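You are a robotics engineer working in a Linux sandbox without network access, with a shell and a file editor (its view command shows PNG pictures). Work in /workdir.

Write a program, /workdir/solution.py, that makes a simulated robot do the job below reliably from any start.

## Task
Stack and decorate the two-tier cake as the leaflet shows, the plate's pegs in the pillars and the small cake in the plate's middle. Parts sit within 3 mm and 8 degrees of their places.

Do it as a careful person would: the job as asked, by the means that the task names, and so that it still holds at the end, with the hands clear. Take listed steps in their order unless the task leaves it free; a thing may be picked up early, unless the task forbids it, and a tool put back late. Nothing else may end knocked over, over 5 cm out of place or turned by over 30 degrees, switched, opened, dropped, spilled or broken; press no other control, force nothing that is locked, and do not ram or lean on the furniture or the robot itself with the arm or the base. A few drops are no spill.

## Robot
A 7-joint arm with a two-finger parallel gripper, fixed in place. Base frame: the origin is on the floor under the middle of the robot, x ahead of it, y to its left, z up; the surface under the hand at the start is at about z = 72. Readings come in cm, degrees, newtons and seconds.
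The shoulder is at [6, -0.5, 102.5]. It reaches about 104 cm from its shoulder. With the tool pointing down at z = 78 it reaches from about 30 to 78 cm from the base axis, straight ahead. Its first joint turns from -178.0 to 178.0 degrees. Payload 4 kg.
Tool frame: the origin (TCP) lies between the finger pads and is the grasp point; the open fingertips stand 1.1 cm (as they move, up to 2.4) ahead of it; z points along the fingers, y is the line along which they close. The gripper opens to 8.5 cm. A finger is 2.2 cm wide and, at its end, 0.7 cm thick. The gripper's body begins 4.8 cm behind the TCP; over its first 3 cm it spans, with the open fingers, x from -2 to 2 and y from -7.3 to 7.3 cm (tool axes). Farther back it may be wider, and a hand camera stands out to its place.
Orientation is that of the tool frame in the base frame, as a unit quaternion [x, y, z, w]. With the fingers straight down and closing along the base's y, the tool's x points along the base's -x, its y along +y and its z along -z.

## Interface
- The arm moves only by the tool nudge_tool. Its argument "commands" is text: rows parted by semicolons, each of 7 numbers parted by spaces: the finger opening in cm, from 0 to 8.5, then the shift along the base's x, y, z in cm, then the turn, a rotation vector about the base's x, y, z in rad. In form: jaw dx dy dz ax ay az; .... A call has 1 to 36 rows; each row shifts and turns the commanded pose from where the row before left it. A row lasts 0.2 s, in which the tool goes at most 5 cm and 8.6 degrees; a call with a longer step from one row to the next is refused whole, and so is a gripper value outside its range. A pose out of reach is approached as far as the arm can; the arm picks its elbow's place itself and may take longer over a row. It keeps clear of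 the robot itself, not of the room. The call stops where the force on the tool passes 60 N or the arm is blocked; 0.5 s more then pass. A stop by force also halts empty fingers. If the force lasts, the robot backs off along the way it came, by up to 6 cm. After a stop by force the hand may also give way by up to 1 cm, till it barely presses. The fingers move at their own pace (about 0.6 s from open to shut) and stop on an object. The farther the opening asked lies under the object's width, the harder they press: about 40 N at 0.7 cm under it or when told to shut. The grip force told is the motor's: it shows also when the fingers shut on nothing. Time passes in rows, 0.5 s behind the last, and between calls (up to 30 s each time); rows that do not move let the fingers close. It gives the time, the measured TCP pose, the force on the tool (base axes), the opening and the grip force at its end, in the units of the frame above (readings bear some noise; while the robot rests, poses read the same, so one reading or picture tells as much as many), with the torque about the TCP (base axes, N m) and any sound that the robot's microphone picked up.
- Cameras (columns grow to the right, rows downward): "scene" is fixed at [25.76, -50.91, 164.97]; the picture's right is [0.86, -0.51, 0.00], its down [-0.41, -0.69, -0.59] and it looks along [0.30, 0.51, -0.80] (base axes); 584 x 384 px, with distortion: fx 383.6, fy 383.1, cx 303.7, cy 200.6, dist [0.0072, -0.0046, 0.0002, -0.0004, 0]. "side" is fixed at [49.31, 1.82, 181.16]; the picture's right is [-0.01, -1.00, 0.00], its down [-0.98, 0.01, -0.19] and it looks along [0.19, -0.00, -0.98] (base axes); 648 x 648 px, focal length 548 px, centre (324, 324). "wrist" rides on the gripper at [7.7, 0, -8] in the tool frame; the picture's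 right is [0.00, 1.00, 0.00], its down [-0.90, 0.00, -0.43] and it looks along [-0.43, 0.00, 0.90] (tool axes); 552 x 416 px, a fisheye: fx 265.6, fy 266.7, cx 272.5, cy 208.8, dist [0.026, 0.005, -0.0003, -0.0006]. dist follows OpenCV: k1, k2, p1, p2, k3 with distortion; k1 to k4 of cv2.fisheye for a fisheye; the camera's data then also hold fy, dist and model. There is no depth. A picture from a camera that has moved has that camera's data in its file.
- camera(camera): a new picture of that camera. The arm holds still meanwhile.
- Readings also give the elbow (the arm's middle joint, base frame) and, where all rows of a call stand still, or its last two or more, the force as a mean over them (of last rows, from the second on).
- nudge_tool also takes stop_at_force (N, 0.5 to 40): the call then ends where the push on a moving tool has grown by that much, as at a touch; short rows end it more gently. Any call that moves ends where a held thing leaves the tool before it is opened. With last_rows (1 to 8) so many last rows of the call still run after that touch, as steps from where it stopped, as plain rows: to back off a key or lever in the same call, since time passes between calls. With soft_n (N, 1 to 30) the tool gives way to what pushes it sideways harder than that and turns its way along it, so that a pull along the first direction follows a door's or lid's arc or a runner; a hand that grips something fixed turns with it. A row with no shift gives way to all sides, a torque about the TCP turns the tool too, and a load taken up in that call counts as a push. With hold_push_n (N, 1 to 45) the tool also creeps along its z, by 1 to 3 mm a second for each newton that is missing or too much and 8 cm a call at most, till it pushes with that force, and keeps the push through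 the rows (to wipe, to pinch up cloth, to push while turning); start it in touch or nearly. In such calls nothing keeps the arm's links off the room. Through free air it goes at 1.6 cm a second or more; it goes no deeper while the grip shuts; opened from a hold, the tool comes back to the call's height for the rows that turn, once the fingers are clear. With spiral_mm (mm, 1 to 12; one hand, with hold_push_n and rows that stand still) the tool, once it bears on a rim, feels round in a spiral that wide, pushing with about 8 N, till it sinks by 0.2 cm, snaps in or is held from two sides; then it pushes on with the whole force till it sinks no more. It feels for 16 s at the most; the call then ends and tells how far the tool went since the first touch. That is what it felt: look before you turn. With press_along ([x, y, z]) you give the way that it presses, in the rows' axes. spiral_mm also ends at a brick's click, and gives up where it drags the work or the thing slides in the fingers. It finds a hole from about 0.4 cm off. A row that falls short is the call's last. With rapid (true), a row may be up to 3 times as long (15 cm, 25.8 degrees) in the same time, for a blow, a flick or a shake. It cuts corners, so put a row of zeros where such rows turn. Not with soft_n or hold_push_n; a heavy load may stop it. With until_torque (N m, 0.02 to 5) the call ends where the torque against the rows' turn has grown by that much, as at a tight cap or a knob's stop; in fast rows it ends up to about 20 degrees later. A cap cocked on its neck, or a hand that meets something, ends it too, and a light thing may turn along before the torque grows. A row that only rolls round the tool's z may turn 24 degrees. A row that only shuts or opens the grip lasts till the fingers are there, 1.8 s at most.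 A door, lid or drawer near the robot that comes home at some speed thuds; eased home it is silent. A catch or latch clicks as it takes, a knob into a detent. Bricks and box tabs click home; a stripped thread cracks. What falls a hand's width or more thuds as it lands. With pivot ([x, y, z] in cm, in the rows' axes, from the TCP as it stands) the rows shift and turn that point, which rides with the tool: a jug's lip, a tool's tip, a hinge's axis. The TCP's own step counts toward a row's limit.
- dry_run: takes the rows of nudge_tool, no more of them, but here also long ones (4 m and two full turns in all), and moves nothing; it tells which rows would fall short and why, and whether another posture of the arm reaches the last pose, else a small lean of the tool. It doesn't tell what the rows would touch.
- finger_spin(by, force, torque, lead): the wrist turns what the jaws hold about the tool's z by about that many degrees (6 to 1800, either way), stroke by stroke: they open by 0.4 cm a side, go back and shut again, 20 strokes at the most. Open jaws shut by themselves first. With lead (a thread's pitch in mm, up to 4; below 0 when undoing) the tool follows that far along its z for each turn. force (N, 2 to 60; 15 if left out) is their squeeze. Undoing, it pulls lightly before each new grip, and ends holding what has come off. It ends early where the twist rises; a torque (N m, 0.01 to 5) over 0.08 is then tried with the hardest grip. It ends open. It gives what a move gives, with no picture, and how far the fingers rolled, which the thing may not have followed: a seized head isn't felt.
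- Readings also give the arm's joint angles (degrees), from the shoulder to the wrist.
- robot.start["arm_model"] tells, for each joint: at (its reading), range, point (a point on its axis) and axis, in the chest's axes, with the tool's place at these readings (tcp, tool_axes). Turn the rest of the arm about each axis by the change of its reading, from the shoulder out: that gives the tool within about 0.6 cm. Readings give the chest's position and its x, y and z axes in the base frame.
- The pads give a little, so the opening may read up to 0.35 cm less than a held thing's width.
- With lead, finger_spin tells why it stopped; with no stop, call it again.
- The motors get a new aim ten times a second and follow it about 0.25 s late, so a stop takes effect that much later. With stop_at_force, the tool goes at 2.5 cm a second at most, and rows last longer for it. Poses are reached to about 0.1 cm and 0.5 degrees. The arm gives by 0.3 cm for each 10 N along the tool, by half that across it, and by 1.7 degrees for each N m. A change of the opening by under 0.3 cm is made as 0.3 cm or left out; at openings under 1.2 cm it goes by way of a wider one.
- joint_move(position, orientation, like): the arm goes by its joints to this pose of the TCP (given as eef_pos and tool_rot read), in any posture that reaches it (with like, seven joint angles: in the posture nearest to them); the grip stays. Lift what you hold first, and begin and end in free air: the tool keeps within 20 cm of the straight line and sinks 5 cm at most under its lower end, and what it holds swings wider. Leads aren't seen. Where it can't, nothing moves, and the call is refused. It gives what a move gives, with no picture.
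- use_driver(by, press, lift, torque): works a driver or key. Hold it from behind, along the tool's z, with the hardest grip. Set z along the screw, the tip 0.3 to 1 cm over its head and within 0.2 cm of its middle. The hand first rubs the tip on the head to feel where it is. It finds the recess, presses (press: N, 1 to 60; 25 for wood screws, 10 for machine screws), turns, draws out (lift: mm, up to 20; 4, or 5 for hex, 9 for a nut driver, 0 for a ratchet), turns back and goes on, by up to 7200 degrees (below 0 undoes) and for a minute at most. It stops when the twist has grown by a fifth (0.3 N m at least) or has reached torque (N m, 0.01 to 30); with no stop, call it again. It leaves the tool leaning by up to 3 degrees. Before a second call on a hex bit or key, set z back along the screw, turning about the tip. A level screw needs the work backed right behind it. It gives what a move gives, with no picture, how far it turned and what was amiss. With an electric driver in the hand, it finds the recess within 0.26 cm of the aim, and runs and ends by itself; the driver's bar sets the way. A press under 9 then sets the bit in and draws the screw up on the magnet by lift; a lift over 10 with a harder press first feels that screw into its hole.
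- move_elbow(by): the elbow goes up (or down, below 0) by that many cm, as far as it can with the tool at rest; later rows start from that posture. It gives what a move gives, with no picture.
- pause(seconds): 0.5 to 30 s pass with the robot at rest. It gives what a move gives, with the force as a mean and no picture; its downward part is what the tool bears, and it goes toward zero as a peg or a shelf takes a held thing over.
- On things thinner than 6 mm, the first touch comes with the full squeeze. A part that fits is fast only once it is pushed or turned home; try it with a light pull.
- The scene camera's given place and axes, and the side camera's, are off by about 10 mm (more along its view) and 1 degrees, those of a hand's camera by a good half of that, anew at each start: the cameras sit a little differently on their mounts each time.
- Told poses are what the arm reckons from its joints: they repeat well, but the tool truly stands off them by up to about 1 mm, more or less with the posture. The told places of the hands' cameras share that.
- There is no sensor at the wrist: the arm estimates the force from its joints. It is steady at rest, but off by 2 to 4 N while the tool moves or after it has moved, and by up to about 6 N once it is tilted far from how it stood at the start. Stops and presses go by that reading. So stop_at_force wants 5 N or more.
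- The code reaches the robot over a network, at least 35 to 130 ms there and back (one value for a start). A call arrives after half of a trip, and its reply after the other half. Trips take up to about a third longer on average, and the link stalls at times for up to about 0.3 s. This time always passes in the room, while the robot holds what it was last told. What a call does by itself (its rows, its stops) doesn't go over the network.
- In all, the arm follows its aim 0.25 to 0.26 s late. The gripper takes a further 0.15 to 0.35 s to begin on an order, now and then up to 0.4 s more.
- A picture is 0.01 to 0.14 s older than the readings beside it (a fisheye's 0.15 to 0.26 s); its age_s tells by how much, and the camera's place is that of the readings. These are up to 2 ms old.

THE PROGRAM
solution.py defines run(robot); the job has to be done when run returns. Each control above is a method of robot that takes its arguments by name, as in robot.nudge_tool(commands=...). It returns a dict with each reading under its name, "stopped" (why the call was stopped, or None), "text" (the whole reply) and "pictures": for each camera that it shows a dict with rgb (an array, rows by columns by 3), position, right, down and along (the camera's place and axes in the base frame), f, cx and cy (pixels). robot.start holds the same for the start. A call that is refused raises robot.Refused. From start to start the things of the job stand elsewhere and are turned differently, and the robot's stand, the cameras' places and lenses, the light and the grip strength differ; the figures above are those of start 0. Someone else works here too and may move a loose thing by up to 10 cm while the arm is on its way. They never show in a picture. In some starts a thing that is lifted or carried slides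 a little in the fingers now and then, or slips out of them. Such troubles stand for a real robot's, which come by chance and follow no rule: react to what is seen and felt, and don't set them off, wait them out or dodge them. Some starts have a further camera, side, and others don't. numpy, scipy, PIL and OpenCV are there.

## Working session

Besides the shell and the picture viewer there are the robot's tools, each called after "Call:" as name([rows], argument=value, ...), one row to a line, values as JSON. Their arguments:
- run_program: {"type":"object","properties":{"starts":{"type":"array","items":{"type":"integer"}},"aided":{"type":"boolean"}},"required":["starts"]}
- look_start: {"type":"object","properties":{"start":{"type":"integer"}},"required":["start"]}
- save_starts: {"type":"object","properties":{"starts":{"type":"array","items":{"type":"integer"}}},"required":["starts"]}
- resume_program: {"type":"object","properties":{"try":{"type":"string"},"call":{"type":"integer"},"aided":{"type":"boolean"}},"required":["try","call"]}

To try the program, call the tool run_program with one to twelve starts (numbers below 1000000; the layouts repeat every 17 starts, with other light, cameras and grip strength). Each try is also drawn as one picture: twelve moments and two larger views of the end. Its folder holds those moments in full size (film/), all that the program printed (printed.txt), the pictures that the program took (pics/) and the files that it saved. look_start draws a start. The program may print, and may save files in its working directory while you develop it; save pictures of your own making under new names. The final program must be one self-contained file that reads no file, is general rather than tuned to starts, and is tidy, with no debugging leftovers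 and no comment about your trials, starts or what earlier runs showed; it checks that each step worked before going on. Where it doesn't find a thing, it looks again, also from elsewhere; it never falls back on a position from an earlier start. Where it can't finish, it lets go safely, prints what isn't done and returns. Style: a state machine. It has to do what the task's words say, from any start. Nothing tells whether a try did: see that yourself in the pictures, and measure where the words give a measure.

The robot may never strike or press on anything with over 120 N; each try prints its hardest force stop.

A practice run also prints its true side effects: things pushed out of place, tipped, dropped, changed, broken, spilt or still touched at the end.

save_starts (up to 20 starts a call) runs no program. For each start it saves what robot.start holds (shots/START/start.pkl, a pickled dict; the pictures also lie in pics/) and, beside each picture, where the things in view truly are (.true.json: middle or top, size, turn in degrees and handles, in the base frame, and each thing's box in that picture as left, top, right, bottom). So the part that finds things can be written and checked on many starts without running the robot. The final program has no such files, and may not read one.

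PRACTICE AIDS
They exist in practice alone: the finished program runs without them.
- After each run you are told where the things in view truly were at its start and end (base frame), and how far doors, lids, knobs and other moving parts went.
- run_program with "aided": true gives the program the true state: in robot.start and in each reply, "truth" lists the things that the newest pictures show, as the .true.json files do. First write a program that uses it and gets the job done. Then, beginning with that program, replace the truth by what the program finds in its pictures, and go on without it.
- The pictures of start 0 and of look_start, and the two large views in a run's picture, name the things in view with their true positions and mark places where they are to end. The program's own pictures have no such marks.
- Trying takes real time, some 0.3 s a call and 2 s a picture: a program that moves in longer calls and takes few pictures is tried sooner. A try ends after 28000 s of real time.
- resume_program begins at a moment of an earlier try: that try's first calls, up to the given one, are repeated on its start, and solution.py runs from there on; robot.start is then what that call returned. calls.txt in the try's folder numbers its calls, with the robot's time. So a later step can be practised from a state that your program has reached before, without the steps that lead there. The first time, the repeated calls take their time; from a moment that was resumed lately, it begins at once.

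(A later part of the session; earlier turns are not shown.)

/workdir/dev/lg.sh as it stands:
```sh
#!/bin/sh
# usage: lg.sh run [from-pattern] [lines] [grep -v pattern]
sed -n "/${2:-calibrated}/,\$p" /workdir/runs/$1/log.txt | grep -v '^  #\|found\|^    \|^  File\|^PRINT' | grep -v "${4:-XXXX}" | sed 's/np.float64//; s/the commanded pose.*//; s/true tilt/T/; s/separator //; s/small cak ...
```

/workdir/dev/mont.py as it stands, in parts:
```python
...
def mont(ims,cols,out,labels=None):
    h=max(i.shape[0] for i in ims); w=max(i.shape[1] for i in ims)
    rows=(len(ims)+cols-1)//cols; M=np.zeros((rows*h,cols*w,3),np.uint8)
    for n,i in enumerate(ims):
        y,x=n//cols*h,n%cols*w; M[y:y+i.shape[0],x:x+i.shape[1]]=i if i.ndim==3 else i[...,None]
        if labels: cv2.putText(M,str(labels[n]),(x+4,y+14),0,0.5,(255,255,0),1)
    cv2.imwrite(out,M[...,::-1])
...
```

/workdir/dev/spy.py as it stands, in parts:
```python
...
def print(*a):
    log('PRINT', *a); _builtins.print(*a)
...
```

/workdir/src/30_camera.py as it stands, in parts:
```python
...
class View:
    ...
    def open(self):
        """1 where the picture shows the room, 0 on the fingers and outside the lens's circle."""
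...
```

View /workdir/runs/030_start4/film.png

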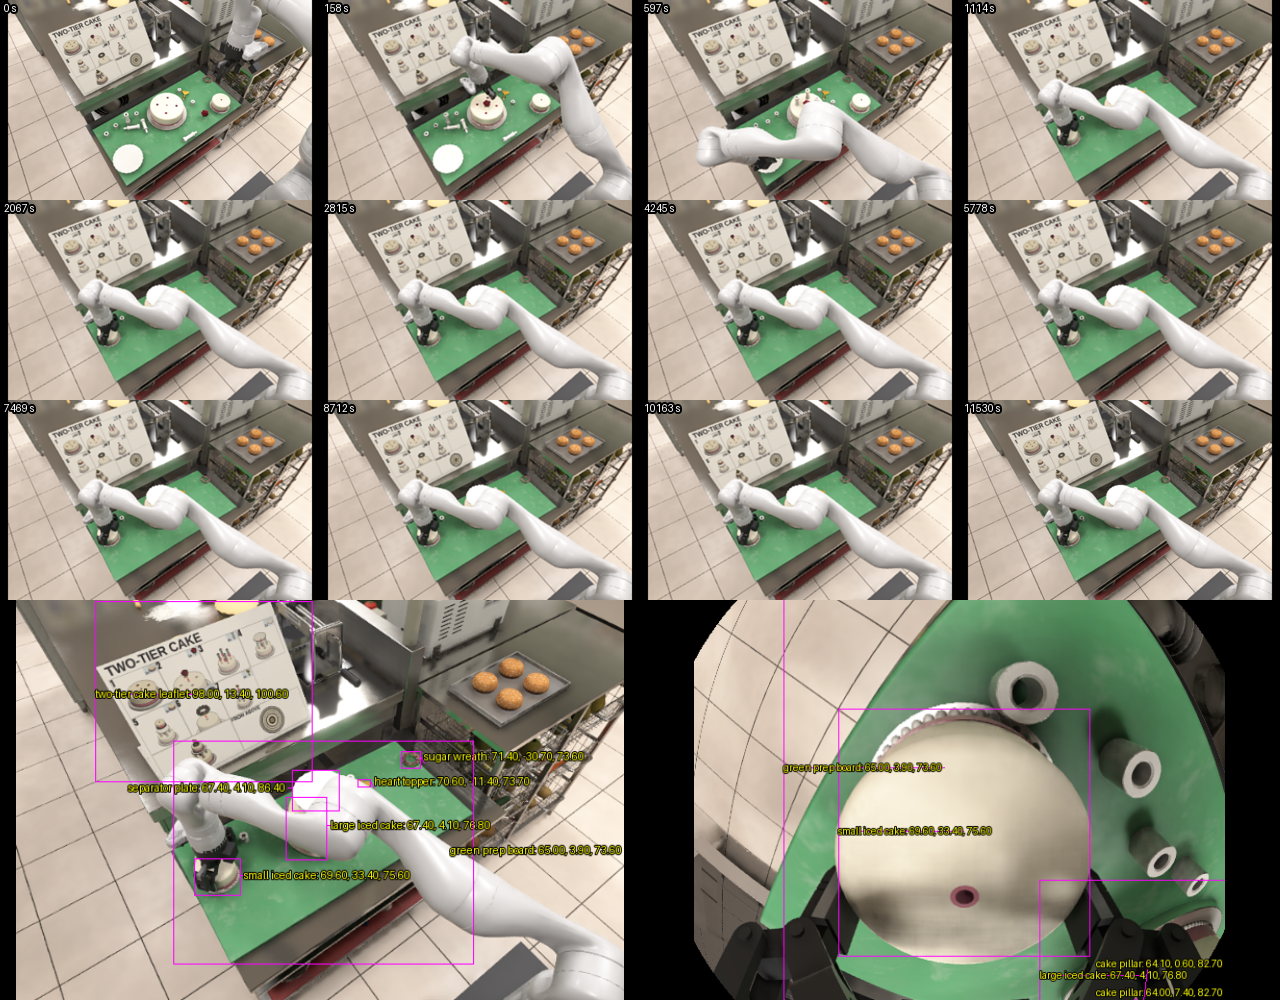

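```bash
cd /workdir && grep -n camera runs/030_start4/calls.txt | tail -32 | cut -d: -f2 | tr '\n' ';'; sed -n '505,545p' runs/030_start4/calls.txt | tr '\n' ';'; ls runs/030_start4/pics | tail -8; cat dev/mont.py; cat src/58_calibration.py src/50_sight.py
```

```text
428 646.8 s camera;435 657.5 s camera;446 672.0 s camera;450 678.5 s camera;454 683.6 s camera;458 691.3 s camera;463 698.6 s camera;467 705.1 s camera;470 707.4 s camera;474 710.5 s camera;478 713.9 s camera;481 716.2 s camera;484 718.6 s camera;486 719.7 s camera;492 730.0 s camera;496 734.1 s camera;500 738.6 s camera;504 742.6 s camera;508 746.9 s camera;512 751.0 s camera;518 759.9 s camera;522 766.5 s camera;527 773.4 s camera;531 777.3 s camera;534 779.6 s camera;537 781.9 s camera;541 785.1 s camera;545 788.2 s camera;549 791.6 s camera;552 793.9 s camera;555 796.2 s camera;558 798.5 s camera;505 745.0 s joint_move;506 745.7 s nudge_tool;507 746.8 s pause;508 746.9 s camera;509 749.2 s joint_move;510 749.9 s nudge_tool;511 751.0 s pause;512 751.0 s camera;513 753.2 s joint_move;514 756.5 s joint_move;515 758.1 s joint_move;516 758.8 s nudge_tool;517 759.9 s pause;518 759.9 s camera;519 764.6 s joint_move;520 765.4 s nudge_tool;521 766.4 s pause;522 766.5 s camera;523 767.3 s nudge_tool;524 771.5 s joint_move;525 772.2 s nudge_tool;526 773.3 s pause;527 773.4 s camera;528 775.0 s nudge_tool;529 776.1 s nudge_tool;530 777.2 s pause;531 777.3 s camera;532 778.4 s nudge_tool;533 779.5 s pause;534 779.6 s camera;535 780.8 s nudge_tool;536 781.8 s pause;537 781.9 s camera;538 783.3 s nudge_tool;539 784.0 s nudge_tool;540 785.1 s pause;541 785.1 s camera;542 786.3 s nudge_tool;543 787.1 s nudge_tool;544 788.1 s pause;545 788.2 s camera;602_wrist.json
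602_wrist.png
605_wrist.json
605_wrist.png
608_wrist.json
608_wrist.png
611_wrist.json
611_wrist.png
import cv2,numpy as np,pickle,sys
def mont(ims,cols,out,labels=None):
    h=max(i.shape[0] for i in ims); w=max(i.shape[1] for i in ims)
    rows=(len(ims)+cols-1)//cols; M=np.zeros((rows*h,cols*w,3),np.uint8)
    for n,i in enumerate(ims):
        y,x=n//cols*h,n%cols*w; M[y:y+i.shape[0],x:x+i.shape[1]]=i if i.ndim==3 else i[...,None]
        if labels: cv2.putText(M,str(labels[n]),(x+4,y+14),0,0.5,(255,255,0),1)
    cv2.imwrite(out,M[...,::-1])
if __name__=='__main__':
    S=pickle.load(open(sys.argv[1],'rb')); idx=eval(sys.argv[2]); cols=int(sys.argv[3]); sc=float(sys.argv[4]) if len(sys.argv)>4 else 1
    mont([cv2.resize(S[i]['pic']['rgb'],None,fx=sc,fy=sc,interpolation=cv2.INTER_CUBIC if sc>1 else cv2.INTER_AREA) for i in idx],cols,'v/m.png',[f"{i} {S[i]['name']}" for i in idx])


def hole_sightings(view, guess):
    """The large cake's top, and its holes (number, pixel), where a view shows their pattern near a guess."""
    dots = dark_dots(view, guess.p, 8.5)
    for centre in dots[norm(dots - guess.p) < 3.3]:
        ring = dots[np.abs(norm(dots - centre) - norm(HOLES[1])) < 0.9] - centre
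        if len(ring) >= 2:
            yaw = np.degrees(np.angle(np.exp(4j * np.arctan2(ring[:, 1], ring[:, 0])).sum())) / 4 - 45
            top = upright(centre, azimuth_of(guess.x) + wrap(yaw - azimuth_of(guess.x), 90))
            apart = norm(top(HOLES)[:, None] - dots)
            return top, [(number, view.project(dots[row.argmin()])) for number, row in enumerate(apart) if row.min() < 1]
    return None, []


def calibrate(camera, views, top):
    """Find how the camera sits on the hand from the large cake's holes in several views; gives the cake's top."""
    sightings = []
    for view in views:
        seen, holes = hole_sightings(view, top)
        if seen:
            top = seen
            numbers, pixels = zip(*holes)
            sightings.append((view, HOLES[list(numbers)], np.array(pixels)))
    if len(sightings) < 5:
        raise Setback('the holes of the large cake are not seen')

    def placed(unknowns):
        camera.correction = Pose(unknowns[:3], Rotation.from_rotvec(unknowns[3:6]).as_matrix())
        return upright(top.p + unknowns[6:9], azimuth_of(top.x) + unknowns[9])

    def misses(unknowns):
        cake, arm_errors = placed(unknowns), unknowns[10:].reshape(-1, 3)
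        errors = [(view.project(cake(holes) + error) - pixels).ravel() / 0.15
                  for (view, holes, pixels), error in zip(sightings, arm_errors)]
        return np.concatenate([*errors, arm_errors.ravel() / 0.04, [(cake.p[2] - BOARD_TOP - LARGE_HEIGHT) / 0.1]])

    rough = least_squares(misses, np.zeros(10 + 3 * len(sightings)))
    fine = least_squares(misses, rough.x, loss='cauchy', f_scale=2.5)
    if np.percentile(np.abs(fine.fun), 85) > 3:
        camera.correction = Pose()
        raise Setback('the views of the large cake do not agree')
    camera.doubt = 0.25
    return placed(fine.x)


def dot_offsets(view, points, within):
    """For level points, how far off each the dark mark next to it is seen; NaN where there is none."""
    middle = points.mean(0)
    dots = dark_dots(view, middle, np.abs(points - middle).max() + within + 2)
    offsets = np.full(points.shape, np.nan)
    for number, point in enumerate(points):
        near = dots[norm(dots - point) < within]
        if len(near) == 1 and view.shows(near[0] + circle(0.7, count=8)).all():
            offsets[number] = near[0] - point
    return offsets

# ---------------------------------------------------------------------- measuring in pictures

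def outline(view, pieces, pose, spacing=3.0):
    """Points (part frame) along a part's silhouette in a view, and the outward normals there."""
    hulls, points, normals, owners = [], [], [], []
    for number, piece in enumerate(pieces):
        pixels = view.project(pose(piece))
        order = cv2.convexHull(pixels.astype(np.float32), returnPoints=False)[:, 0]
        corners, hull = piece[order], pixels[order]
        sides = np.roll(hull, -1, 0) - hull
        outward = unit(sides[:, ::-1] * [1, -1])
        ends = np.cumsum(norm(sides))
        along = np.arange(spacing / 2, ends[-1], spacing)
        side = np.searchsorted(ends, along)
        share = ((ends[side] - along) / norm(sides)[side])[:, None]
        points.append(corners[side] * share + np.roll(corners, -1, 0)[side] * (1 - share))
        normals.append(outward[side])
        owners.append(np.full(len(side), number))
        hulls.append((outward, (outward * hull).sum(1)))
    points, normals, owners = np.vstack(points), np.vstack(normals), np.concatenate(owners)
    beside = view.project(pose(points)) + 2 * normals
    free = view.shows(pose(points))
    for number, (outward, limits) in enumerate(hulls):
        free &= (owners == number) | ((beside @ outward.T - limits).max(1) > 0.5)
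    return points[free], normals[free]


def edges(image, pixels, normals, reach):
    """How far along each normal the image falls off most clearly, and by how much it falls there."""
    offsets = np.arange(-reach - 2, reach + 2.1, 0.5)
    across = normals[:, None, ::-1] * [1, -1]
    line = pixels[:, None] + offsets[:, None] * normals[:, None]
    profile = sum(sample(image, line + aside * across) for aside in (-1, 0, 1)) / 3
    fall, offsets = profile[:, :-6] - profile[:, 6:], offsets[3:-3]
    peaks = (fall[:, 1:-1] >= fall[:, :-2]) & (fall[:, 1:-1] >= fall[:, 2:])
    best = 1 + (peaks * fall[:, 1:-1] * np.exp(-0.5 * (offsets[1:-1] / reach) ** 2)).argmax(1)
    index = np.arange(len(pixels))
    before, at, after = (fall[index, best + step] for step in (-1, 0, 1))
    shift = np.clip(0.25 * (after - before) / np.maximum(2 * at - before - after, 1e-3), -0.25, 0.25)
    return offsets[best] + shift, at * peaks[index, best - 1]


def fit(kind, guess, views, leeway, frame=None, reaches=(8, 5, 3, 2.5)):
    """Move a guessed pose till the part's silhouette lies on the edges in the views.

    leeway: how far it may plausibly shift along and turn about the frame's axes (cm, degrees).
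    Gives the pose and the share of the silhouette that edges confirm in each view.
    """
    frame = np.eye(3) if frame is None else frame
    middle = kind.middle(guess)

    def placed(change):
        shift, turn = frame @ (change * leeway)[:3], frame @ np.radians(change * leeway)[3:]
        return guess.turned(Rotation.from_rotvec(turn).as_matrix(), middle).moved(shift)

    def misses(change):
        pose = placed(change)
        return np.concatenate([((view.project(pose(points)) - marks) * normals).sum(1)
                               for view, points, normals, marks, _ in found])

    change, images = np.zeros(6), [view.rgb @ kind.tint for view in views]
    for reach in reaches:
        found = []
        for view, image in zip(views, images):
            points, normals = outline(view, kind.pieces, placed(change))
            pixels = view.project(placed(change)(points))
            offsets, falls = edges(image, pixels, normals, reach)
            found.append((view, points, normals, pixels + offsets[:, None] * normals, np.clip(falls / 15 - 0.4, 0, 1)))
        clarity = np.concatenate([entry[-1] for entry in found])
        for _ in range(3):
            miss = misses(change)
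            slopes = np.column_stack([(misses(change + 1e-3 * step) - miss) * 1e3 for step in np.eye(6)])
            weights = clarity / (1 + (miss / (0.3 * reach)) ** 2) / (0.5 * reach) ** 2
            change -= np.linalg.solve((slopes.T * weights) @ slopes + np.eye(6), (slopes.T * weights) @ miss + change)
    confirmed = np.split((np.abs(misses(change)) < 1.5) & (clarity > 0.4), np.cumsum([len(entry[1]) for entry in found]))
    return placed(change), np.array([hits.mean() if len(hits) > 8 else 0.0 for hits in confirmed[:-1]])


def silhouette(view, kind, pose):
    mask = np.zeros(view.open.shape, np.uint8)
    for piece in kind.pieces:
        cv2.fillConvexPoly(mask, cv2.convexHull(view.project(pose(piece)).round().astype(np.int32)), 1)
    return mask


def drift(kind, hold, before, after, reach=14):
    """By how many pixels a held part has shifted between two views; infinite if it is not found again."""
    mask = cv2.dilate(silhouette(before, kind, before.tool * hold), np.ones((5, 5), np.uint8)) * before.open
    left, top, width, height = cv2.boundingRect(mask.astype(np.uint8))
    window = np.s_[top:top + height, left:left + width]
    old, new = (np.sqrt(norm(np.concatenate([cv2.Sobel(view.rgb, -1, *way) for way in ((1, 0), (0, 1))], -1)))
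                for view in (before, after))
    around = np.pad(new, reach)[top:top + height + 2 * reach, left:left + width + 2 * reach]
    score = np.nan_to_num(cv2.matchTemplate(around, old[window], cv2.TM_CCOEFF_NORMED, mask=mask[window]))
    best = np.unravel_index(score.argmax(), score.shape)
    return norm(np.subtract(best, reach)) if score[best] > 0.33 else np.inf


def dark_dots(view, middle, half, step=0.04):
    """The centres of the round dark marks on a pale level surface around a point."""
    points = grid(Pose(middle), half, half, step)
    shade = view.sample(view.rgb[..., 1], points)
    size = int(2.2 / step) | 1
    ground = cv2.morphologyEx(cv2.blur(shade, (5, 5)), cv2.MORPH_CLOSE, np.ones((size, size), np.uint8))
    dark = ((shade < 0.72 * ground) & (ground > 130)).astype(np.uint8)
    dots = []
    for contour in cv2.findContours(dark, cv2.RETR_LIST, cv2.CHAIN_APPROX_NONE)[0]:
        moments = cv2.moments(contour)
        radius = step * math.sqrt(moments['m00'] / math.pi)
        if 0.25 < radius < 0.9 and step * cv2.minEnclosingCircle(contour)[1] < 1.3 * radius:
            dots.append(points[0, 0] + step * np.array([moments['m01'], moments['m10'], 0]) / moments['m00'])
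    return np.reshape(dots, (-1, 3))
```

```bash
cd /workdir && python3 - <<'E'
import sys,cv2,glob
sys.path.insert(0,'dev')
from mont import mont
fs=sorted(glob.glob('runs/030_start4/pics/*wrist.png'))
print([f[-13:-10] for f in fs[-28:]])
sel=fs[-28:-16]+fs[-8:]
mont([cv2.resize(cv2.imread(f)[...,::-1],None,fx=.5,fy=.5,interpolation=cv2.INTER_AREA) for f in sel],5,'v/m.png',[f[-13:-10] for f in sel])
E
cat src/30_camera.py src/55_search.py src/10_geometry.py
```

```text
['504', '508', '514', '518', '521', '525', '529', '532', '535', '537', '543', '547', '552', '556', '560', '564', '570', '574', '579', '584', '587', '590', '594', '598', '602', '605', '608', '611']

# ---------------------------------------------------------------------- the camera

BOARD_COLOUR = np.array([92, 140, 98], np.float32)


class View:
    """One picture of the wrist camera."""

    def __init__(self, picture, tool, gap, camera):
        self.rgb = camera.balanced(cv2.GaussianBlur(picture['rgb'].astype(np.float32), (0, 0), 0.5))
        self.told = Pose(picture['position'], np.column_stack([picture[k] for k in ('right', 'down', 'along')]))
        self.focal = np.array([picture['f'], picture['fy']])
        self.centre = np.array([picture['cx'], picture['cy']])
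        self.distortion = np.array(picture['dist'], float)
        self.tool, self.gap, self.camera = tool, gap, camera
        self._open, self._shadings = None, {}

    @property
    def pose(self):
        return self.told * self.camera.correction

    def _stretch(self, angle):
        return 1 + angle ** 2 * np.polyval(self.distortion[::-1], angle ** 2)

    def project(self, points):
        pose = self.pose
        q = (np.asarray(points, float) - pose.p) @ pose.R
        radius = np.hypot(q[..., 0], q[..., 1]) + 1e-9
        angle = np.minimum(np.arctan2(radius, q[..., 2]), 1.8)
        return q[..., :2] * (angle * self._stretch(angle) / radius)[..., None] * self.focal + self.centre

    def rays(self, pixels):
        m = (np.asarray(pixels, float) - self.centre) / self.focal
        angle = radius = norm(m) + 1e-9
        for _ in range(6):
            angle = radius / self._stretch(angle)
        return np.concatenate([m * (np.sin(angle) / radius)[..., None], np.cos(angle)[..., None]], -1) @ self.pose.R.T

    def on_level(self, pixels, height):
        """Where the rays through pixels meet a horizontal plane."""
        rays, eye = self.rays(pixels), self.pose.p
        return eye + rays * ((height - eye[2]) / np.minimum(rays[..., 2], -1e-3))[..., None]

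    @property
    def open(self):
        """1 where the picture shows the room, 0 on the fingers and outside the lens's circle."""
        if self._open is None or self._open[0] is not self.camera.correction:
            rows, columns = np.indices(self.rgb.shape[:2])
            mask = (np.hypot(columns - self.centre[0], rows - self.centre[1]) < 1.08 * self.focal[0]).astype(np.float32)
            balls = finger_balls(self.gap)
            centres = self.tool(balls[:, :3])
            radii = self.focal[0] * (balls[:, 3] + self.camera.doubt) / norm(centres - self.pose.p)
            for pixel, radius in zip(self.project(centres), radii):
                cv2.circle(mask, tuple(int(value) for value in pixel), int(radius), 0, -1)
            self._open = self.camera.correction, mask
        return self._open[1]

    def shading(self, colour):
        """How well each pixel matches a colour, from 0 to 1."""
        if colour not in self._shadings:
            self._shadings[colour] = colour(*cv2.split(self.rgb)).astype(np.float32)
        return self._shadings[colour]

    def sample(self, image, points):
        return sample(image, self.project(points))

    def shows(self, points):
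        return self.sample(self.open, points) > 0.99


def sample(image, pixels):
    """The image's values at any array of pixel positions."""
    flat = np.asarray(pixels, np.float32).reshape(-1, 2)
    padded = np.resize(flat, (len(flat) // 1024 + 1, 1024, 2))
    values = cv2.remap(image, padded, None, cv2.INTER_LINEAR).reshape(-1, *image.shape[2:])
    return values[:len(flat)].reshape(np.shape(pixels)[:-1] + image.shape[2:])


def grid(pose, half_x, half_y, step):
    """Points of a pose's xy plane, in rows and columns."""
    x, y = (step * np.arange(-round(half / step), round(half / step) + 1) for half in (half_x, half_y))
    return pose.p + x[:, None, None] * pose.x + y[None, :, None] * pose.y


class Camera:
    """Takes wrist pictures and knows how far the camera sits off its told place."""

    def __init__(self, arm):
        self.arm = arm
        self.correction = Pose()
        self.doubt = 0.8
        self.gain = np.ones(3, np.float32)

    def balanced(self, rgb):
        """The picture scaled so that the green board has its standard colour."""
        board = rgb[(rgb[..., 1] > 1.15 * rgb[..., 0]) & (rgb[..., 1] > 1.1 * rgb[..., 2]) & (rgb[..., 1] > 70)]
        if len(board) > 8000:
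            self.gain = BOARD_COLOUR / np.median(board, axis=0)
        return rgb * self.gain

    def look(self):
        self.arm.rest()
        picture = self.arm.robot.camera(camera='wrist')['pictures']['wrist']
        return View(picture, self.arm.pose, self.arm.gap, self)


def viewpoint(target, distance, azimuth, lean, sight=10.0):
    """The tool pose that shows a target from a distance, the camera on the tool's side at that azimuth.

    The tool leans by so many degrees towards the camera's side; the target lies sight degrees
    off the tool's z, seen from the camera.
    """
    R = axes(heading(azimuth, 90 - lean), heading(azimuth, -lean))
    seen = CAMERA_SEAT + distance * np.array([-math.sin(math.radians(sight)), 0, math.cos(math.radians(sight))])
    return Pose(target - R @ seen, R)

class Search:
    """Finds parts on the table in a few views; what has been found is blanked out of them."""
    STEP = 0.15

    def __init__(self, views, board):
        self.views, self.board = views, board
        self.unexplained = [view.open.copy() for view in views]
        self.taken = []

    def blank(self, kind, pose):
        self.taken += kind.solids(pose)
        for view, mask in zip(self.views, self.unexplained):
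            mask *= 1 - silhouette(view, kind, pose)

    def evidence(self, colour, points):
        """From 1 where every view shows the colour at a point to -1 where none does; 0 where none sees it."""
        shown, weights = [], []
        for view, mask in zip(self.views, self.unexplained):
            pixels = view.project(points)
            shown.append(sample(view.shading(colour), pixels))
            if colour in (is_pale, is_gold):
                behind = points + (points - view.pose.p) * (points[..., 2:] - BOARD_TOP) / (view.pose.p[2] - points[..., 2:])
                shown[-1] = np.minimum(shown[-1], 1 - 0.4 * ramp(overhang(self.board, behind), 0, 1))
            weights.append((sample(mask, pixels) > 0.99) * norm(points - view.pose.p) ** -4)
        shown, weights = np.array(shown), np.array(weights)
        mean = (shown * weights).sum(0) / (weights.sum(0) + 1e-15)
        least = np.where(weights > 0.15 * weights.max(0), shown, 1).min(0)
        return np.where(weights.any(0), mean + least - 1, 0).astype(np.float32)

    def _stencil(self, kind, pose, height):
        """Weights that favour the part's colour inside its plan at a height and another colour around it."""
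        pieces = [piece for piece in map(pose, kind.pieces) if piece[:, 2].max() > height - 0.5]
        half = int((np.abs(np.vstack(pieces)[:, :2]).max() + 1.2) / self.STEP)
        plan = np.zeros((2 * half + 1,) * 2, np.uint8)
        for piece in pieces:
            corners = 16 * (piece[:, 1::-1] / self.STEP + half)
            cv2.fillConvexPoly(plan, cv2.convexHull(corners.astype(np.int32)), 1, shift=4)
        away = cv2.distanceTransform(1 - plan, cv2.DIST_L2, 3) * self.STEP
        around = (away > 0.15) & (away < 0.9)
        return (plan / plan.sum() - 0.6 * around / around.sum()).astype(np.float32)

    def _on_table(self, kind, tilt, middle, widest):
        """Likely poses of such a part resting so on the board or the table, from the best match down."""
        points = grid(self.board.moved(widest * UP), *(BOARD_HALF + 10), self.STEP)
        evidence = self.evidence(kind.colour, points)
        if kind.size < 9:
            wide = cv2.morphologyEx(evidence, cv2.MORPH_OPEN, np.ones((int(5 / self.STEP),) * 2, np.uint8))
            evidence -= np.maximum(wide, 0)
        allowed = overhang(self.board, points) < 6
        found = []
        for yaw in np.arange(0, 360, 10) if tilt else np.linspace(0, kind.period, 4 if kind.period else 1, False):
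            stencil = self._stencil(kind, kind.resting(middle * UP, yaw, tilt), widest)
            score = np.where(allowed, cv2.filter2D(evidence, -1, stencil, borderType=cv2.BORDER_CONSTANT), -2)
            for _ in range(2):
                best = np.unravel_index(score.argmax(), score.shape)
                place = points[best] + (middle - widest) * UP
                found.append((score[best], kind.resting(place, azimuth_of(self.board.x) + yaw, tilt)))
                cv2.circle(score, (int(best[1]), int(best[0])), int(3 / self.STEP), -2, -1)
        found.sort(key=lambda guess: -guess[0])
        poses = []
        for score, pose in found:
            if score > max(0.35, found[0][0] - 0.45) and len(poses) < 12 and not any(
                    norm(pose.p - other.p) < 2.5 and norm(pose.turn_to(other)) < 0.2 for other in poses):
                poses.append(pose)
        return poses + [other for pose in poses for other in self._off_board(kind, pose)]

    def _off_board(self, kind, pose):
        """How a part at the board's edge may stand instead: on the table, or tipped over the edge."""
        middle = kind.middle(pose)
        if overhang(self.board, middle) < -1.2:
            return []
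        outward = max((sign * axis for axis in (self.board.x, self.board.y) for sign in (1, -1)),
                      key=lambda way: overhang(self.board, middle + way))
        eye = min((view.pose.p for view in self.views), key=lambda eye: norm(eye - middle))
        sight = (middle - eye) / abs(middle[2] - eye[2])
        return [pose.moved(sight * (BOARD_TOP - TABLE_TOP)), pose.turned(spin(np.cross(UP, outward), 10), middle)]

    def _in_holders(self, kind):
        """Poses of such a part in those holders over which its colour shows."""
        poses = []
        for holder in kind.holders:
            pose = self.board * Pose(HOLDER_PLACES[holder] + 0.2 * UP)
            probes = pose(circle(0.85, 7.9, 12) if kind is PILLAR else circle(0.1, 6.0, 4))
            shown = [view.sample(view.shading(kind.colour), probes).mean() for view in nearest_views(self.views, probes[0], 3)]
            if shown and np.mean(shown) > 0.5:
                poses += [pose * upright((0, 0, 0), yaw) for yaw in range(0, int(kind.period) or 1, 20)]
        return poses

    def find(self, kind):
        """The pose of the most convincing part of this kind that is left, or None."""
        best, best_merit = None, 0.62
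        for guess in self._in_holders(kind) + [pose for rest in kind.rests for pose in self._on_table(kind, *rest)]:
            views = nearest_views(self.views, kind.middle(guess), 3)
            if views:
                pose, shares = settle(kind, guess, views)
                rise = abs(kind.middle(pose)[2] - kind.middle(guess)[2])
                merit = (shares.max() + shares.mean()) / 2 - 0.1 * max(rise - 0.3, 0)
                if merit > best_merit and all(solid(kind.middle(pose)) > 0.3 for solid in self.taken):
                    best, best_merit = pose, merit
        if best:
            self.blank(kind, best)
        return best


def nearest_views(views, point, count):
    """The nearest of the views that show a point from above."""
    views = [view for view in views if view.shows(point) and angle_between(view.pose.p - point, UP) < 58]
    return sorted(views, key=lambda view: norm(view.pose.p - point))[:count]


def settle(kind, guess, views):
    """Fit a part that rests on something."""
    lying = guess.z[2] < 0.8
    roll = 0.001 if not kind.period else 5 if lying and kind is HEART else 20
    return fit(kind, guess, views, np.array([0.5, 0.5, 0.5, 3, 12 if lying else 3, roll]), guess.R)


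def laid_flat(kind, pose, views):
    """The pose refitted as the part rests on the flat board, where the views agree to that."""
    middle, tilt = kind.middle(pose), angle_between(pose.z, UP)
    for rest, height, _ in kind.rests:
        if abs(tilt - rest) < 6 and abs(middle[2] - BOARD_TOP - height) < 0.45:
            flat = pose.turned(spin(np.cross(UP, pose.z), rest - tilt), middle).moved((BOARD_TOP + height - middle[2]) * UP)
            flat, shares = fit(kind, flat, views, np.array([0.3, 0.3, 0.001, 0.001, 0.001, 5]), reaches=(4, 2.5))
            if shares.mean() > fit(kind, pose, views, np.full(6, 0.001), reaches=(2.5,))[1].mean() - 0.12:
                return flat
    return pose


def overhang(board, points):
    """How far points lie outside the board's edge; below 0 on the board."""
    return (np.abs(board.inverse()(points)[..., :2]) - BOARD_HALF).max(-1)


def find_board(view):
    """The board's rough pose in an overview, or None."""
    best, merit = None, 0.15
    for yaw in range(-12, 13, 2):
        points = grid(upright((57, -5, BOARD_TOP), yaw), 40, 60, 0.5)
        evidence = (view.shows(points) * (view.sample(view.shading(is_green), points) - 0.3)).astype(np.float32)
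        score = cv2.blur(evidence, tuple(int(4 * half + 1) for half in BOARD_HALF[::-1]), borderType=cv2.BORDER_CONSTANT)
        if score.max() > merit:
            best, merit = upright(points[np.unravel_index(score.argmax(), score.shape)], yaw), score.max()
    return best


def fit_board(board, views):
    """Refine the board's pose on its edges."""
    points, outward = [], []
    for axis, sign in itertools.product((0, 1), (-1, 1)):
        for along in np.arange(2 - BOARD_HALF[1 - axis], BOARD_HALF[1 - axis] - 1, 1.0):
            outward.append(sign * np.eye(3)[axis])
            points.append(outward[-1] * BOARD_HALF[axis] + along * np.eye(3)[1 - axis])
    points, outward = np.array(points), np.array(outward)
    slopes = np.column_stack([outward[:, :2], np.cross(points, outward)[:, 2]])
    for reach in (2.5, 1.0, 0.5):
        offsets = np.arange(-reach, reach + 0.01, 0.05)
        rows, misses = [], []
        for view in views:
            lines = board(points[:, None] + offsets[:, None] * outward[:, None])
            green = view.sample(view.shading(is_green), lines)
            inside = ((board(points) - view.pose.p) * (outward @ board.R.T)).sum(1) > 0
            good = inside & view.shows(lines).all(1) & (green[:, :3].min(1) > 0.8) & (green[:, -3:].max(1) < 0.2)
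            rows.append(slopes[good])
            misses.append(green[good].sum(1) * 0.05 - reach)
        rows, misses = np.vstack(rows), np.concatenate(misses)
        if len(rows) > 20:
            x, y, turn = least_squares(lambda c: np.append(rows @ c - misses, 0.1 * c), np.zeros(3),
                                       loss='cauchy', f_scale=0.15 * reach).x
            board = board * upright((x, y, 0), math.degrees(turn))
    return board
"""Stack and decorate the two-tier cake with one arm and its wrist camera.

The job is a state machine (class Job). Lengths are in cm, in the robot's base frame
unless a frame is named. A part's own frame has its origin in the middle of its foot
and its z along its upright axis.
"""
import itertools
import math
from dataclasses import dataclass, field

import cv2
import numpy as np
from scipy.optimize import least_squares
from scipy.spatial.transform import Rotation


class Setback(Exception):
    """A step did not work out; the state machine looks again and retries it."""


# ---------------------------------------------------------------------- geometry

EX, EY, UP = np.eye(3)


def norm(v):
    return np.linalg.norm(v, axis=-1)


def unit(v):
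    v = np.asarray(v, float)
    return v / np.maximum(norm(v), 1e-12)[..., None]


def level(v):
    """The horizontal part of a vector."""
    return np.asarray(v, float) * [1, 1, 0]


def heading(azimuth, dip=0.0):
    """The direction at an azimuth, dipping below the horizontal (degrees)."""
    a, d = math.radians(azimuth), math.radians(dip)
    return np.array([math.cos(a) * math.cos(d), math.sin(a) * math.cos(d), -math.sin(d)])


def azimuth_of(v):
    return math.degrees(math.atan2(v[1], v[0]))


def wrap(angle, period=360.0):
    return (angle + period / 2) % period - period / 2


def angle_between(a, b):
    return math.degrees(math.acos(np.clip(unit(a) @ unit(b), -1, 1)))


def spin(axis, degrees):
    return Rotation.from_rotvec(unit(axis) * math.radians(degrees)).as_matrix()


def axes(z, x):
    """The rotation with this z axis whose x axis comes nearest to x."""
    z = unit(z)
    x = unit(x - z * np.dot(x, z))
    return np.column_stack([x, np.cross(z, x), z])


def circle(radius, z=0.0, count=48):
    a = np.arange(count) * 2 * np.pi / count
    return np.column_stack([radius * np.cos(a), radius * np.sin(a), np.full(count, float(z))])


def cheapest(costs, count):
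    """The indices of the lowest finite costs, in order."""
    return [int(index) for index in np.argsort(costs)[:count] if np.isfinite(costs[index])]


class Pose:
    """A rigid frame; calling it maps points from that frame to its parent."""

    def __init__(self, p=(0, 0, 0), R=np.eye(3)):
        self.p, self.R = np.array(p, float), np.array(R, float)
        self.x, self.y, self.z = self.R.T

    def __call__(self, points):
        return np.asarray(points, float) @ self.R.T + self.p

    def __mul__(self, other):
        return Pose(self(other.p), self.R @ other.R)

    def inverse(self):
        return Pose(-self.p @ self.R, self.R.T)

    def moved(self, shift):
        return Pose(self.p + shift, self.R)

    def turned(self, rotation, about):
        return Pose(rotation @ (self.p - about) + about, rotation @ self.R)

    def turn_to(self, other):
        """The rotation vector that takes this frame's axes to the other's."""
        return Rotation.from_matrix(other.R @ self.R.T).as_rotvec()

    def towards(self, other, share):
        turn = Rotation.from_rotvec(share * self.turn_to(other)).as_matrix()
        return Pose(self.p + share * (other.p - self.p), turn @ self.R)


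def upright(p, yaw=0.0):
    return Pose(p, spin(UP, yaw))


# A solid is a function that gives the distance of points from its surface.

def box(pose, low, high):
    middle, half = np.add(high, low) / 2, np.subtract(high, low) / 2
    local = pose.inverse()

    def distance(points):
        d = np.abs(local(points) - middle) - half
        return norm(np.maximum(d, 0)) + np.minimum(d.max(-1), 0)
    return distance


def cylinder(pose, radius, low, high):
    local = pose.inverse()

    def distance(points):
        q = local(points)
        side = np.hypot(q[..., 0], q[..., 1]) - radius
        end = np.abs(q[..., 2] - (low + high) / 2) - (high - low) / 2
        return np.hypot(np.maximum(side, 0), np.maximum(end, 0)) + np.minimum(np.maximum(side, end), 0)
    return distance


def clearance(solids, centres, radii):
    """The least distance between the solids and each set of balls."""
    return np.min([(solid(centres) - radii).min(-1) for solid in solids], axis=0)
```

View /workdir/v/m.png

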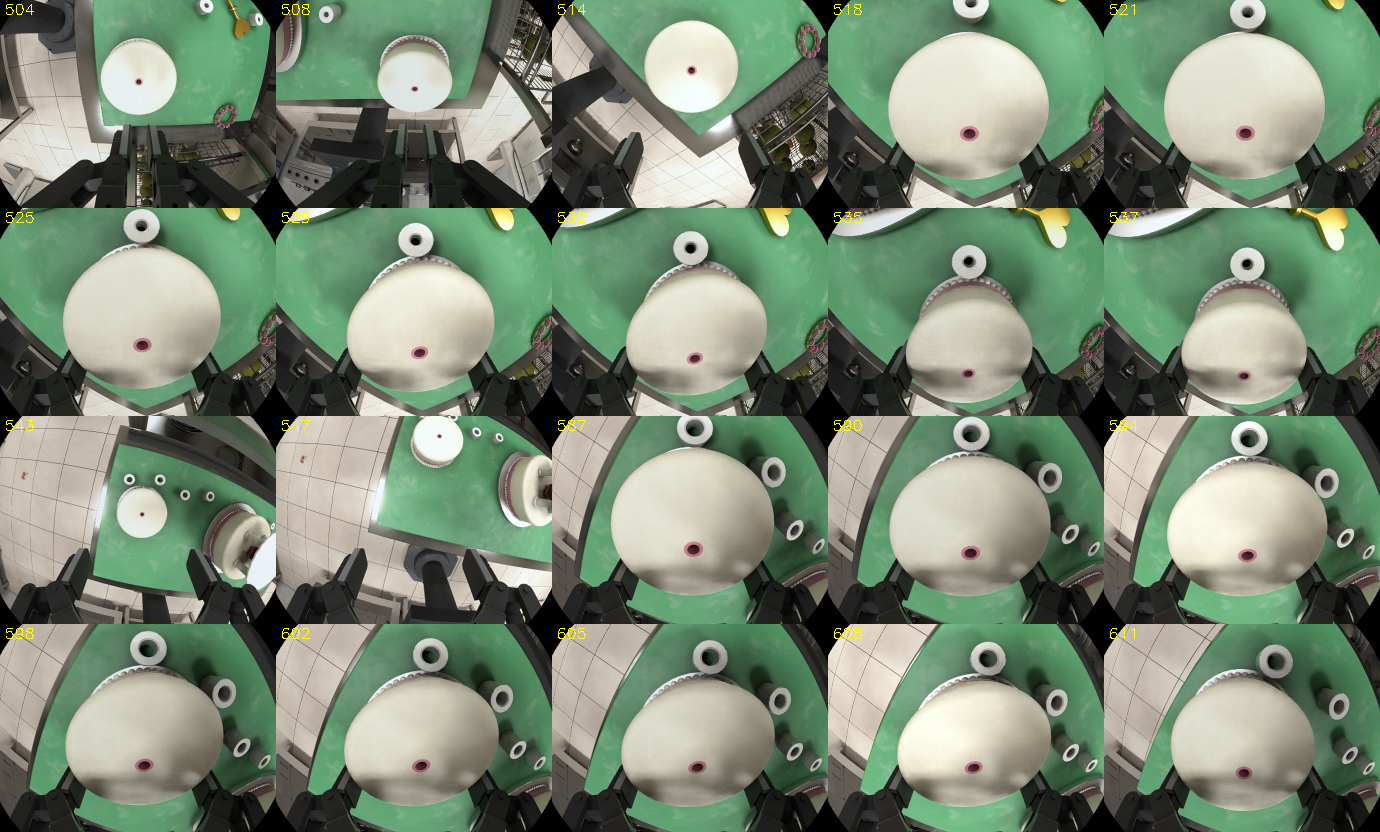

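```bash
cd /workdir && cat dev/rp.py; python3 - <<'E'
import sys,cv2,glob,json
sys.path.insert(0,'dev')
from mont import mont
import numpy as np
ims=[]
for n in (521,532,535,537,611):
    im=cv2.imread(f'runs/030_start4/pics/{n}_wrist.png')[...,::-1]
    ims.append(cv2.resize(im[260:400,190:370],None,fx=2,fy=2,interpolation=cv2.INTER_CUBIC))
mont(ims,3,'v/m.png')
print(open('runs/030_start4/pics/535_wrist.json').read())
E
```

```text
import sys,time; sys.path.insert(0,'/workdir/dev')
from ds import *
L=lib(); globals().update({k:v for k,v in L.items() if not k.startswith('__')})
KINDS={k.name:k for k in (PILLAR,HEART,ROSE,WREATH,SMALL,PLATE,LARGE,HOLDER)}
def replay(run):
    d=sorted(glob.glob(f'/workdir/runs/{run}'))[0]
    cam,V=views(L,tr.shots(tr.load(d+'/trace.pkl'))); N=pickle.load(open(d+'/notes.pkl','rb'))
    for n in N:
        if n[0]=='cal': cam.correction=Pose(n[1],n[2]); cam.doubt=0.25
    for i,v in enumerate(V): v.n=i
    return V,N
def fits(run,which,size=220,zoom=2,cols=4,guess=False):
    V,N=replay(run); ims=[]; lab=[]
    for n in N:
        if n[0]=='fit':
            for k,sh in zip(n[2],n[5]):
                if which(n[1],k):
                    ims.append(overlay(L,V[k],KINDS[n[1]],Pose(*n[3 if guess else 4]),size,zoom,(0,0,255) if n[1] in('rose','wreath') else (255,0,0))); lab.append(f'{k} {n[1]} {sh:.2f}')
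    mont(ims,cols,'/workdir/v/m.png',lab)
if __name__=='__main__':
    fits(sys.argv[1],eval('lambda name,k:'+sys.argv[2]),*[eval(a) for a in sys.argv[3:]])
{"position": [63.01, -11.98, 84.67], "right": [0.7607, -0.6491, 0.002], "down": [-0.5892, -0.6892, 0.4219], "along": [-0.2725, -0.322, -0.9066], "f": 265.6, "cx": 272.5, "cy": 208.8, "fy": 266.7, "dist": [0.026, 0.005, -0.0003, -0.0006], "model": "fisheye", "age_s": 0.187}
```

View /workdir/v/m.png

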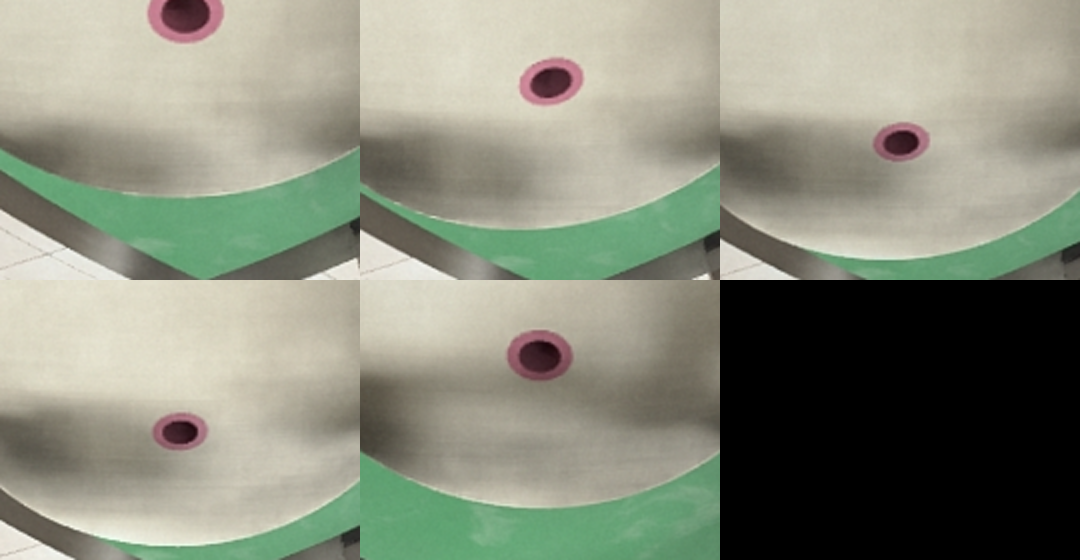

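```bash
cd /workdir && sh dev/lg.sh 030_start14 "== take small" 150 "hold\|dots" | cut -c1-150
```

```text
== take small [40.43 -37.16 75.77] call 460 pic 65
fit small pics [65, 66] shares [0.88 0.99] moved [-0.08 -0.06 -0.04] turn 1.7 at [40.35 -37.21 75.73] tilt 1 err [-0.05 -0.01 0.13] T 0 yaw -153.0
fit small pics [65, 66, 67] shares [0.88 0.98 0.84] moved [0.02 -0. 0.04] turn 0.7 at [40.39 -37.22 75.69] tilt 1 err [-0.01 -0.02 0.09] T 0 yaw -153.
see ahead 2.64 gap 8.53/0.5 [-1.7 -1.6 -1.8] at [47.86 -28.15 75.65] tilt 0 err [-0.14 -0.05 0.05] T 0 yaw -151.0
see ahead 2.66 gap 8.53/1.3 [-2.3 -0.5 1.8] at [48.37 -27.63 75.65] tilt 0 err [-0.13 -0.03 0.05] T 0 yaw -151.0
see ahead 2.56 gap 8.53/1.7 [-5.3 -2.4 0.7] at [48.65 -27.16 75.65] tilt 0 err [-0.15 -0.06 0.05] T 0 yaw -152.0
see ahead 2.23 gap 8.57/2.2 [-4.5 -3.2 0.2] at [48.76 -26.98 75.65] tilt 0 err [-0.24 -0.08 -0.05] T 0 yaw -154.0
see ahead 1.52 gap 8.57/2.2 [-7.4 -2.4 -0.7] at [49.17 -26.63 75.65] tilt 0 err [-0.33 -0.03 -0.05] T 0 yaw -160.0
see ahead 0.98 gap 8.57/2.2 [-8.1 -2. 1.4] at [49.26 -26.58 75.65] tilt 0 err [-0.34 -0.08 -0.05] T 1 yaw -164.0
see ahead -0.08 gap 8.53/1.7 [-3.6 -4.1 -0.1] at [49.28 -26.81 75.65] tilt 0 err [-0.22 -0.01 -0.05] T 0 yaw -168.0
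see ahead -0.18 gap 8.53/1.7 [-0.5 0.4 -2.4] at [48.54 -27.6 75.65] tilt 0 err [-0.26 -0.1 -0.15] T 0 yaw -168.0
== measure small [48.54 -27.6 75.65] call 504 pic 76
see ahead 0.18 gap 7.99/3.6 [-2. -0.3 -1.1] at [48.66 -27.42 81.9] tilt 0 err [-0.04 0.18 0.2] T 1 yaw -168.0
== put small [48.66 -27.42 81.9] call 506 pic 77
glide 3 0.12 [51.86 -7.78 93.78] z [0.01 -0. -1.] x [0.71 0.71 0.] q [-10. 27. -1. 93. 1. 60. 54.]
see ahead 0.20 gap 7.99/4.0 [-0.7 -1.9 -2.6] at [52. -7.63 92.91] tilt 0 err [0. 0.17 0.21] T 0 yaw -172.0
see ahead -0.01 gap 8.57/1.9 [-1.2 -0.6 1.9] at [51.9 -7.73 89.9] tilt 0 err [-0.1 0.07 0.1] T 0 yaw -172.0
see ahead 0.20 gap 8.57/0.4 [-0.9 0. -0.6] at [50.42 -9.21 89.9] tilt 0 err [-0.08 0.09 0.1] T 0 yaw -173.0
see ahead 0.78 gap 8.57/0.6 [-2.1 -1.7 1.7] at [50.66 -8.92 89.9] tilt 0 err [-0.14 -0.02 0.1] T 0 yaw -174.0
see ahead 1.40 gap 8.57/0.9 [-1.7 -2. 0.] at [50.63 -8.91 89.9] tilt 0 err [-0.07 -0.01 0.1] T 0 yaw -174.0
see ahead 1.73 gap 8.57/0.4 [-2.4 -1.1 -1.4] at [50.52 -9.07 89.9] tilt 0 err [-0.08 0.03 0.1] T 0 yaw -174.0
see ahead 3.80 gap 8.53/0.0 [-1.3 -0.5 0.6] at [51.73 -7.93 89.9] tilt 0 err [-0.07 -0.03 0.1] T 0 yaw -174.0
== check small [51.73 -7.93 89.9] call 563 pic 84
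fit plate pics [84] shares [0.77] moved [0.46 0.15 0.03] turn 0.0 at [52.47 -7.45 86.53] tilt 0 err [-0.03 0.05 0.13] T 0 yaw 92.0
see ahead 3.03 gap 8.53/0.1 [-2.8 -0.4 1.] at [51.74 -7.92 89.9] tilt 0 err [-0.06 -0.02 0.1] T 0 yaw -174.0
see ahead 2.89 gap 8.57/0.3 [-1.9 -1.3 0.] at [52.01 -7.56 89.9] tilt 0 err [-0.09 0.04 0.1] T 0 yaw -173.0
see ahead 2.82 gap 8.53/0.2 [-1.2 -0.1 0.6] at [52.41 -7.4 89.9] tilt 0 err [-0.09 0. 0.1] T 0 yaw -173.0
fit plate pics [87] shares [1.] moved [0.18 0.09 -0.01] turn 0.0 at [52.65 -7.36 86.49] tilt 0 err [0.05 0.04 0.09] T 0 yaw 92.0
see ahead 3.15 gap 8.53/0.0 [-1.5 -1.3 1.6] at [52.43 -7.37 89.9] tilt 0 err [-0.07 0.03 0.1] T 0 yaw -173.0
see ahead 2.95 gap 8.53/0.1 [-3.6 -0.2 1.6] at [52.41 -7.4 89.9] tilt 0 err [-0.09 -0. 0.1] T 0 yaw -173.0
see ahead 2.95 gap 8.53/0.2 [-3.5 -1.1 0.7] at [52.56 -7.31 89.9] tilt 0 err [-0.14 -0.01 0.1] T 0 yaw -173.0
see ahead 2.94 gap 8.53/0.4 [-3.8 -0.2 1.6] at [52.68 -7.33 89.9] tilt 0 err [-0.12 -0.03 0.1] T 0 yaw -173.0
fit plate pics [91] shares [1.] moved [0.02 0. 0.02] turn 0.0 at [52.66 -7.35 86.52] tilt 0 err [-0.04 0.05 0.12] T 0 yaw 92.0
see ahead 3.00 gap 8.53/0.0 [-2.5 -0.9 2.5] at [52.73 -7.29 89.9] tilt 0 err [-0.07 0.01 0.1] T 0 yaw -173.0
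== take wreath [59.17 -31.38 73.6] call 606 pic 92
fit wreath pics [92, 93] shares [0.16 0.11] moved [0.12 0.01 0.04] turn 0.7 at [59.29 -31.37 73.64] tilt 0 err [-0.61 -0.17 0.04] T 0 yaw -44.0
SETBACK the wreath is not where it was
== recover wreath [59.17 -31.38 73.6] call 616 pic 94
== survey wreath [59.17 -31.38 73.6] call 617 pic 94
fit large cake pics [96, 97, 99, 98] shares [0.5 0.55 0.45 0.49] moved [-0.07 0.04 0.33] turn 0.1 at [52.58 -7.31 77.21] tilt 0 err [-0.02 0.09 0.41] 
== take wreath [59.85 -31.11 73.61] call 647 pic 100
fit wreath pics [100, 101] shares [0.98 1.] moved [0. -0.02 -0.02] turn 0.9 at [59.85 -31.13 73.59] tilt 0 err [-0.05 0.07 -0.01] T 0 yaw -44.0
plan wreath [59.85 -31.13 73.6] True (0.8, 90, 7.1, (0.43))
fit wreath pics [100, 101, 102] shares [0.98 1. 1.] moved [0. 0. -0.01] turn 0.1 at [59.85 -31.13 73.59] tilt 0 err [-0.05 0.07 -0.01] T 0 yaw -44.0
creep left 0.05 (4,-4,3) (1,3,-6) (3,2,3) [-0.8 -2.6 2.4] None
pinch True 5.47 20.5
== measure wreath [59.85 -31.14 73.6] call 668 pic 103
fit wreath pics [103] shares [0.98] moved [-0.04 -0.03 0.07] turn 0.4 at [61.17 -36.13 80.04] tilt 0 err [-0.03 -0.03 0.04] T 0 yaw -45.0
== put wreath [59.85 -31.14 73.6] call 672 pic 104
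drift 0.0
creep left 0.06 (-1,1,1) (-5,-3,1) (1,5,3) [-1.8 -0.8 1.] None
drift 0.0
== check wreath [52.73 -7.29 93.15] call 688 pic 106
fit wreath pics [106, 107] shares [0.98 0.99] moved [0.11 -0.01 -0.07] turn 0.9 at [52.84 -7.3 93.08] tilt 1 err [0.04 0. -0.02] T 0 yaw 3.0
SETBACK no heart is seen
== recover wreath [52.84 -7.3 93.15] call 696 pic 108
== survey wreath [52.84 -7.3 93.15] call 697 pic 108
fit large cake pics [110, 111, 108, 109] shares [0.73 0.6 0.41 0.41] moved [-0. -0.01 0.27] turn 0.1 at [52.65 -7.35 77.16] tilt 0 err [0.05 0.05 0.36
== take heart [64.77 -21.65 77.02] call 723 pic 114
fit heart pics [114, 115] shares [0.62 0.83] moved [0.11 0. -0.18] turn 1.2 at [64.88 -21.64 76.84] tilt 1 err [0.08 0.06 -0.06] T 0 yaw -89.0
NOT flat at [64.88 -21.64 76.84] tilt 1 err [0.08 0.06 -0.06] T 0 yaw -89.0
plan heart [64.88 -21.64 76.84] True (6.25, 50, 5.7, (1.71))
fit heart pics [114, 115, 116] shares [0.67 0.81 0.89] moved [-0.01 0. -0.02] turn 0.5 at [64.87 -21.64 76.82] tilt 1 err [0.07 0.06 -0.08] T 0 yaw -8
NOT flat at [64.87 -21.64 76.82] tilt 1 err [0.07 0.06 -0.08] T 0 yaw -89.0
creep left 0.11 (-3,-8,3) (2,-1,-3) (2,-3,11) [-2.7 -2. 2.3] None
pinch True 4.11 28.9
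== measure heart [64.87 -21.64 76.82] call 745 pic 117
fit heart pics [117] shares [0.95] moved [0. 0.01 0.23] turn 0.3 at [58.32 -27.23 80.31] tilt 0 err [0.02 -0.03 0.21] T 0 yaw -89.0
== put heart [64.87 -21.64 76.82] call 749 pic 118
drift 1.4
creep left 1.68 (5,1,-8) (-9,6,10) (3,-5,4) (3,2,28) [-3. -1.1 2.7] stopped in row 8: the force on
SETBACK the heart does not go in
== recover heart [64.87 -21.64 76.82] call 765 pic 119
== measure heart [64.87 -21.64 76.82] call 767 pic 119
fit heart pics [119] shares [0.87] moved [-0.07 -0.02 -0.03] turn 1.0 at [57.57 8.7 80.08] tilt 1 err [-0.03 0.1 0.08] T 3 yaw -89.0
== put heart [64.87 -21.64 76.82] call 774 pic 120
drift 1.0
creep left 0.03 (-6,6,-1) (-1,2,3) (2,1,7) (5,0,-4) (-7,-4,-4) (0,1,-2) [-3.7 -1.6 2.8] None
drift 1.0
== check heart [52.73 -7.29 94.2] call 796 pic 122
fit heart pics [122, 123] shares [0.61 0.76] moved [0.06 -0.18 0.02] turn 1.1 at [52.8 -7.47 94.22] tilt 1 err [-0. -0.07 0.02] T 0 yaw -89.0
u 38.426669392 calls 807 pics 124
```

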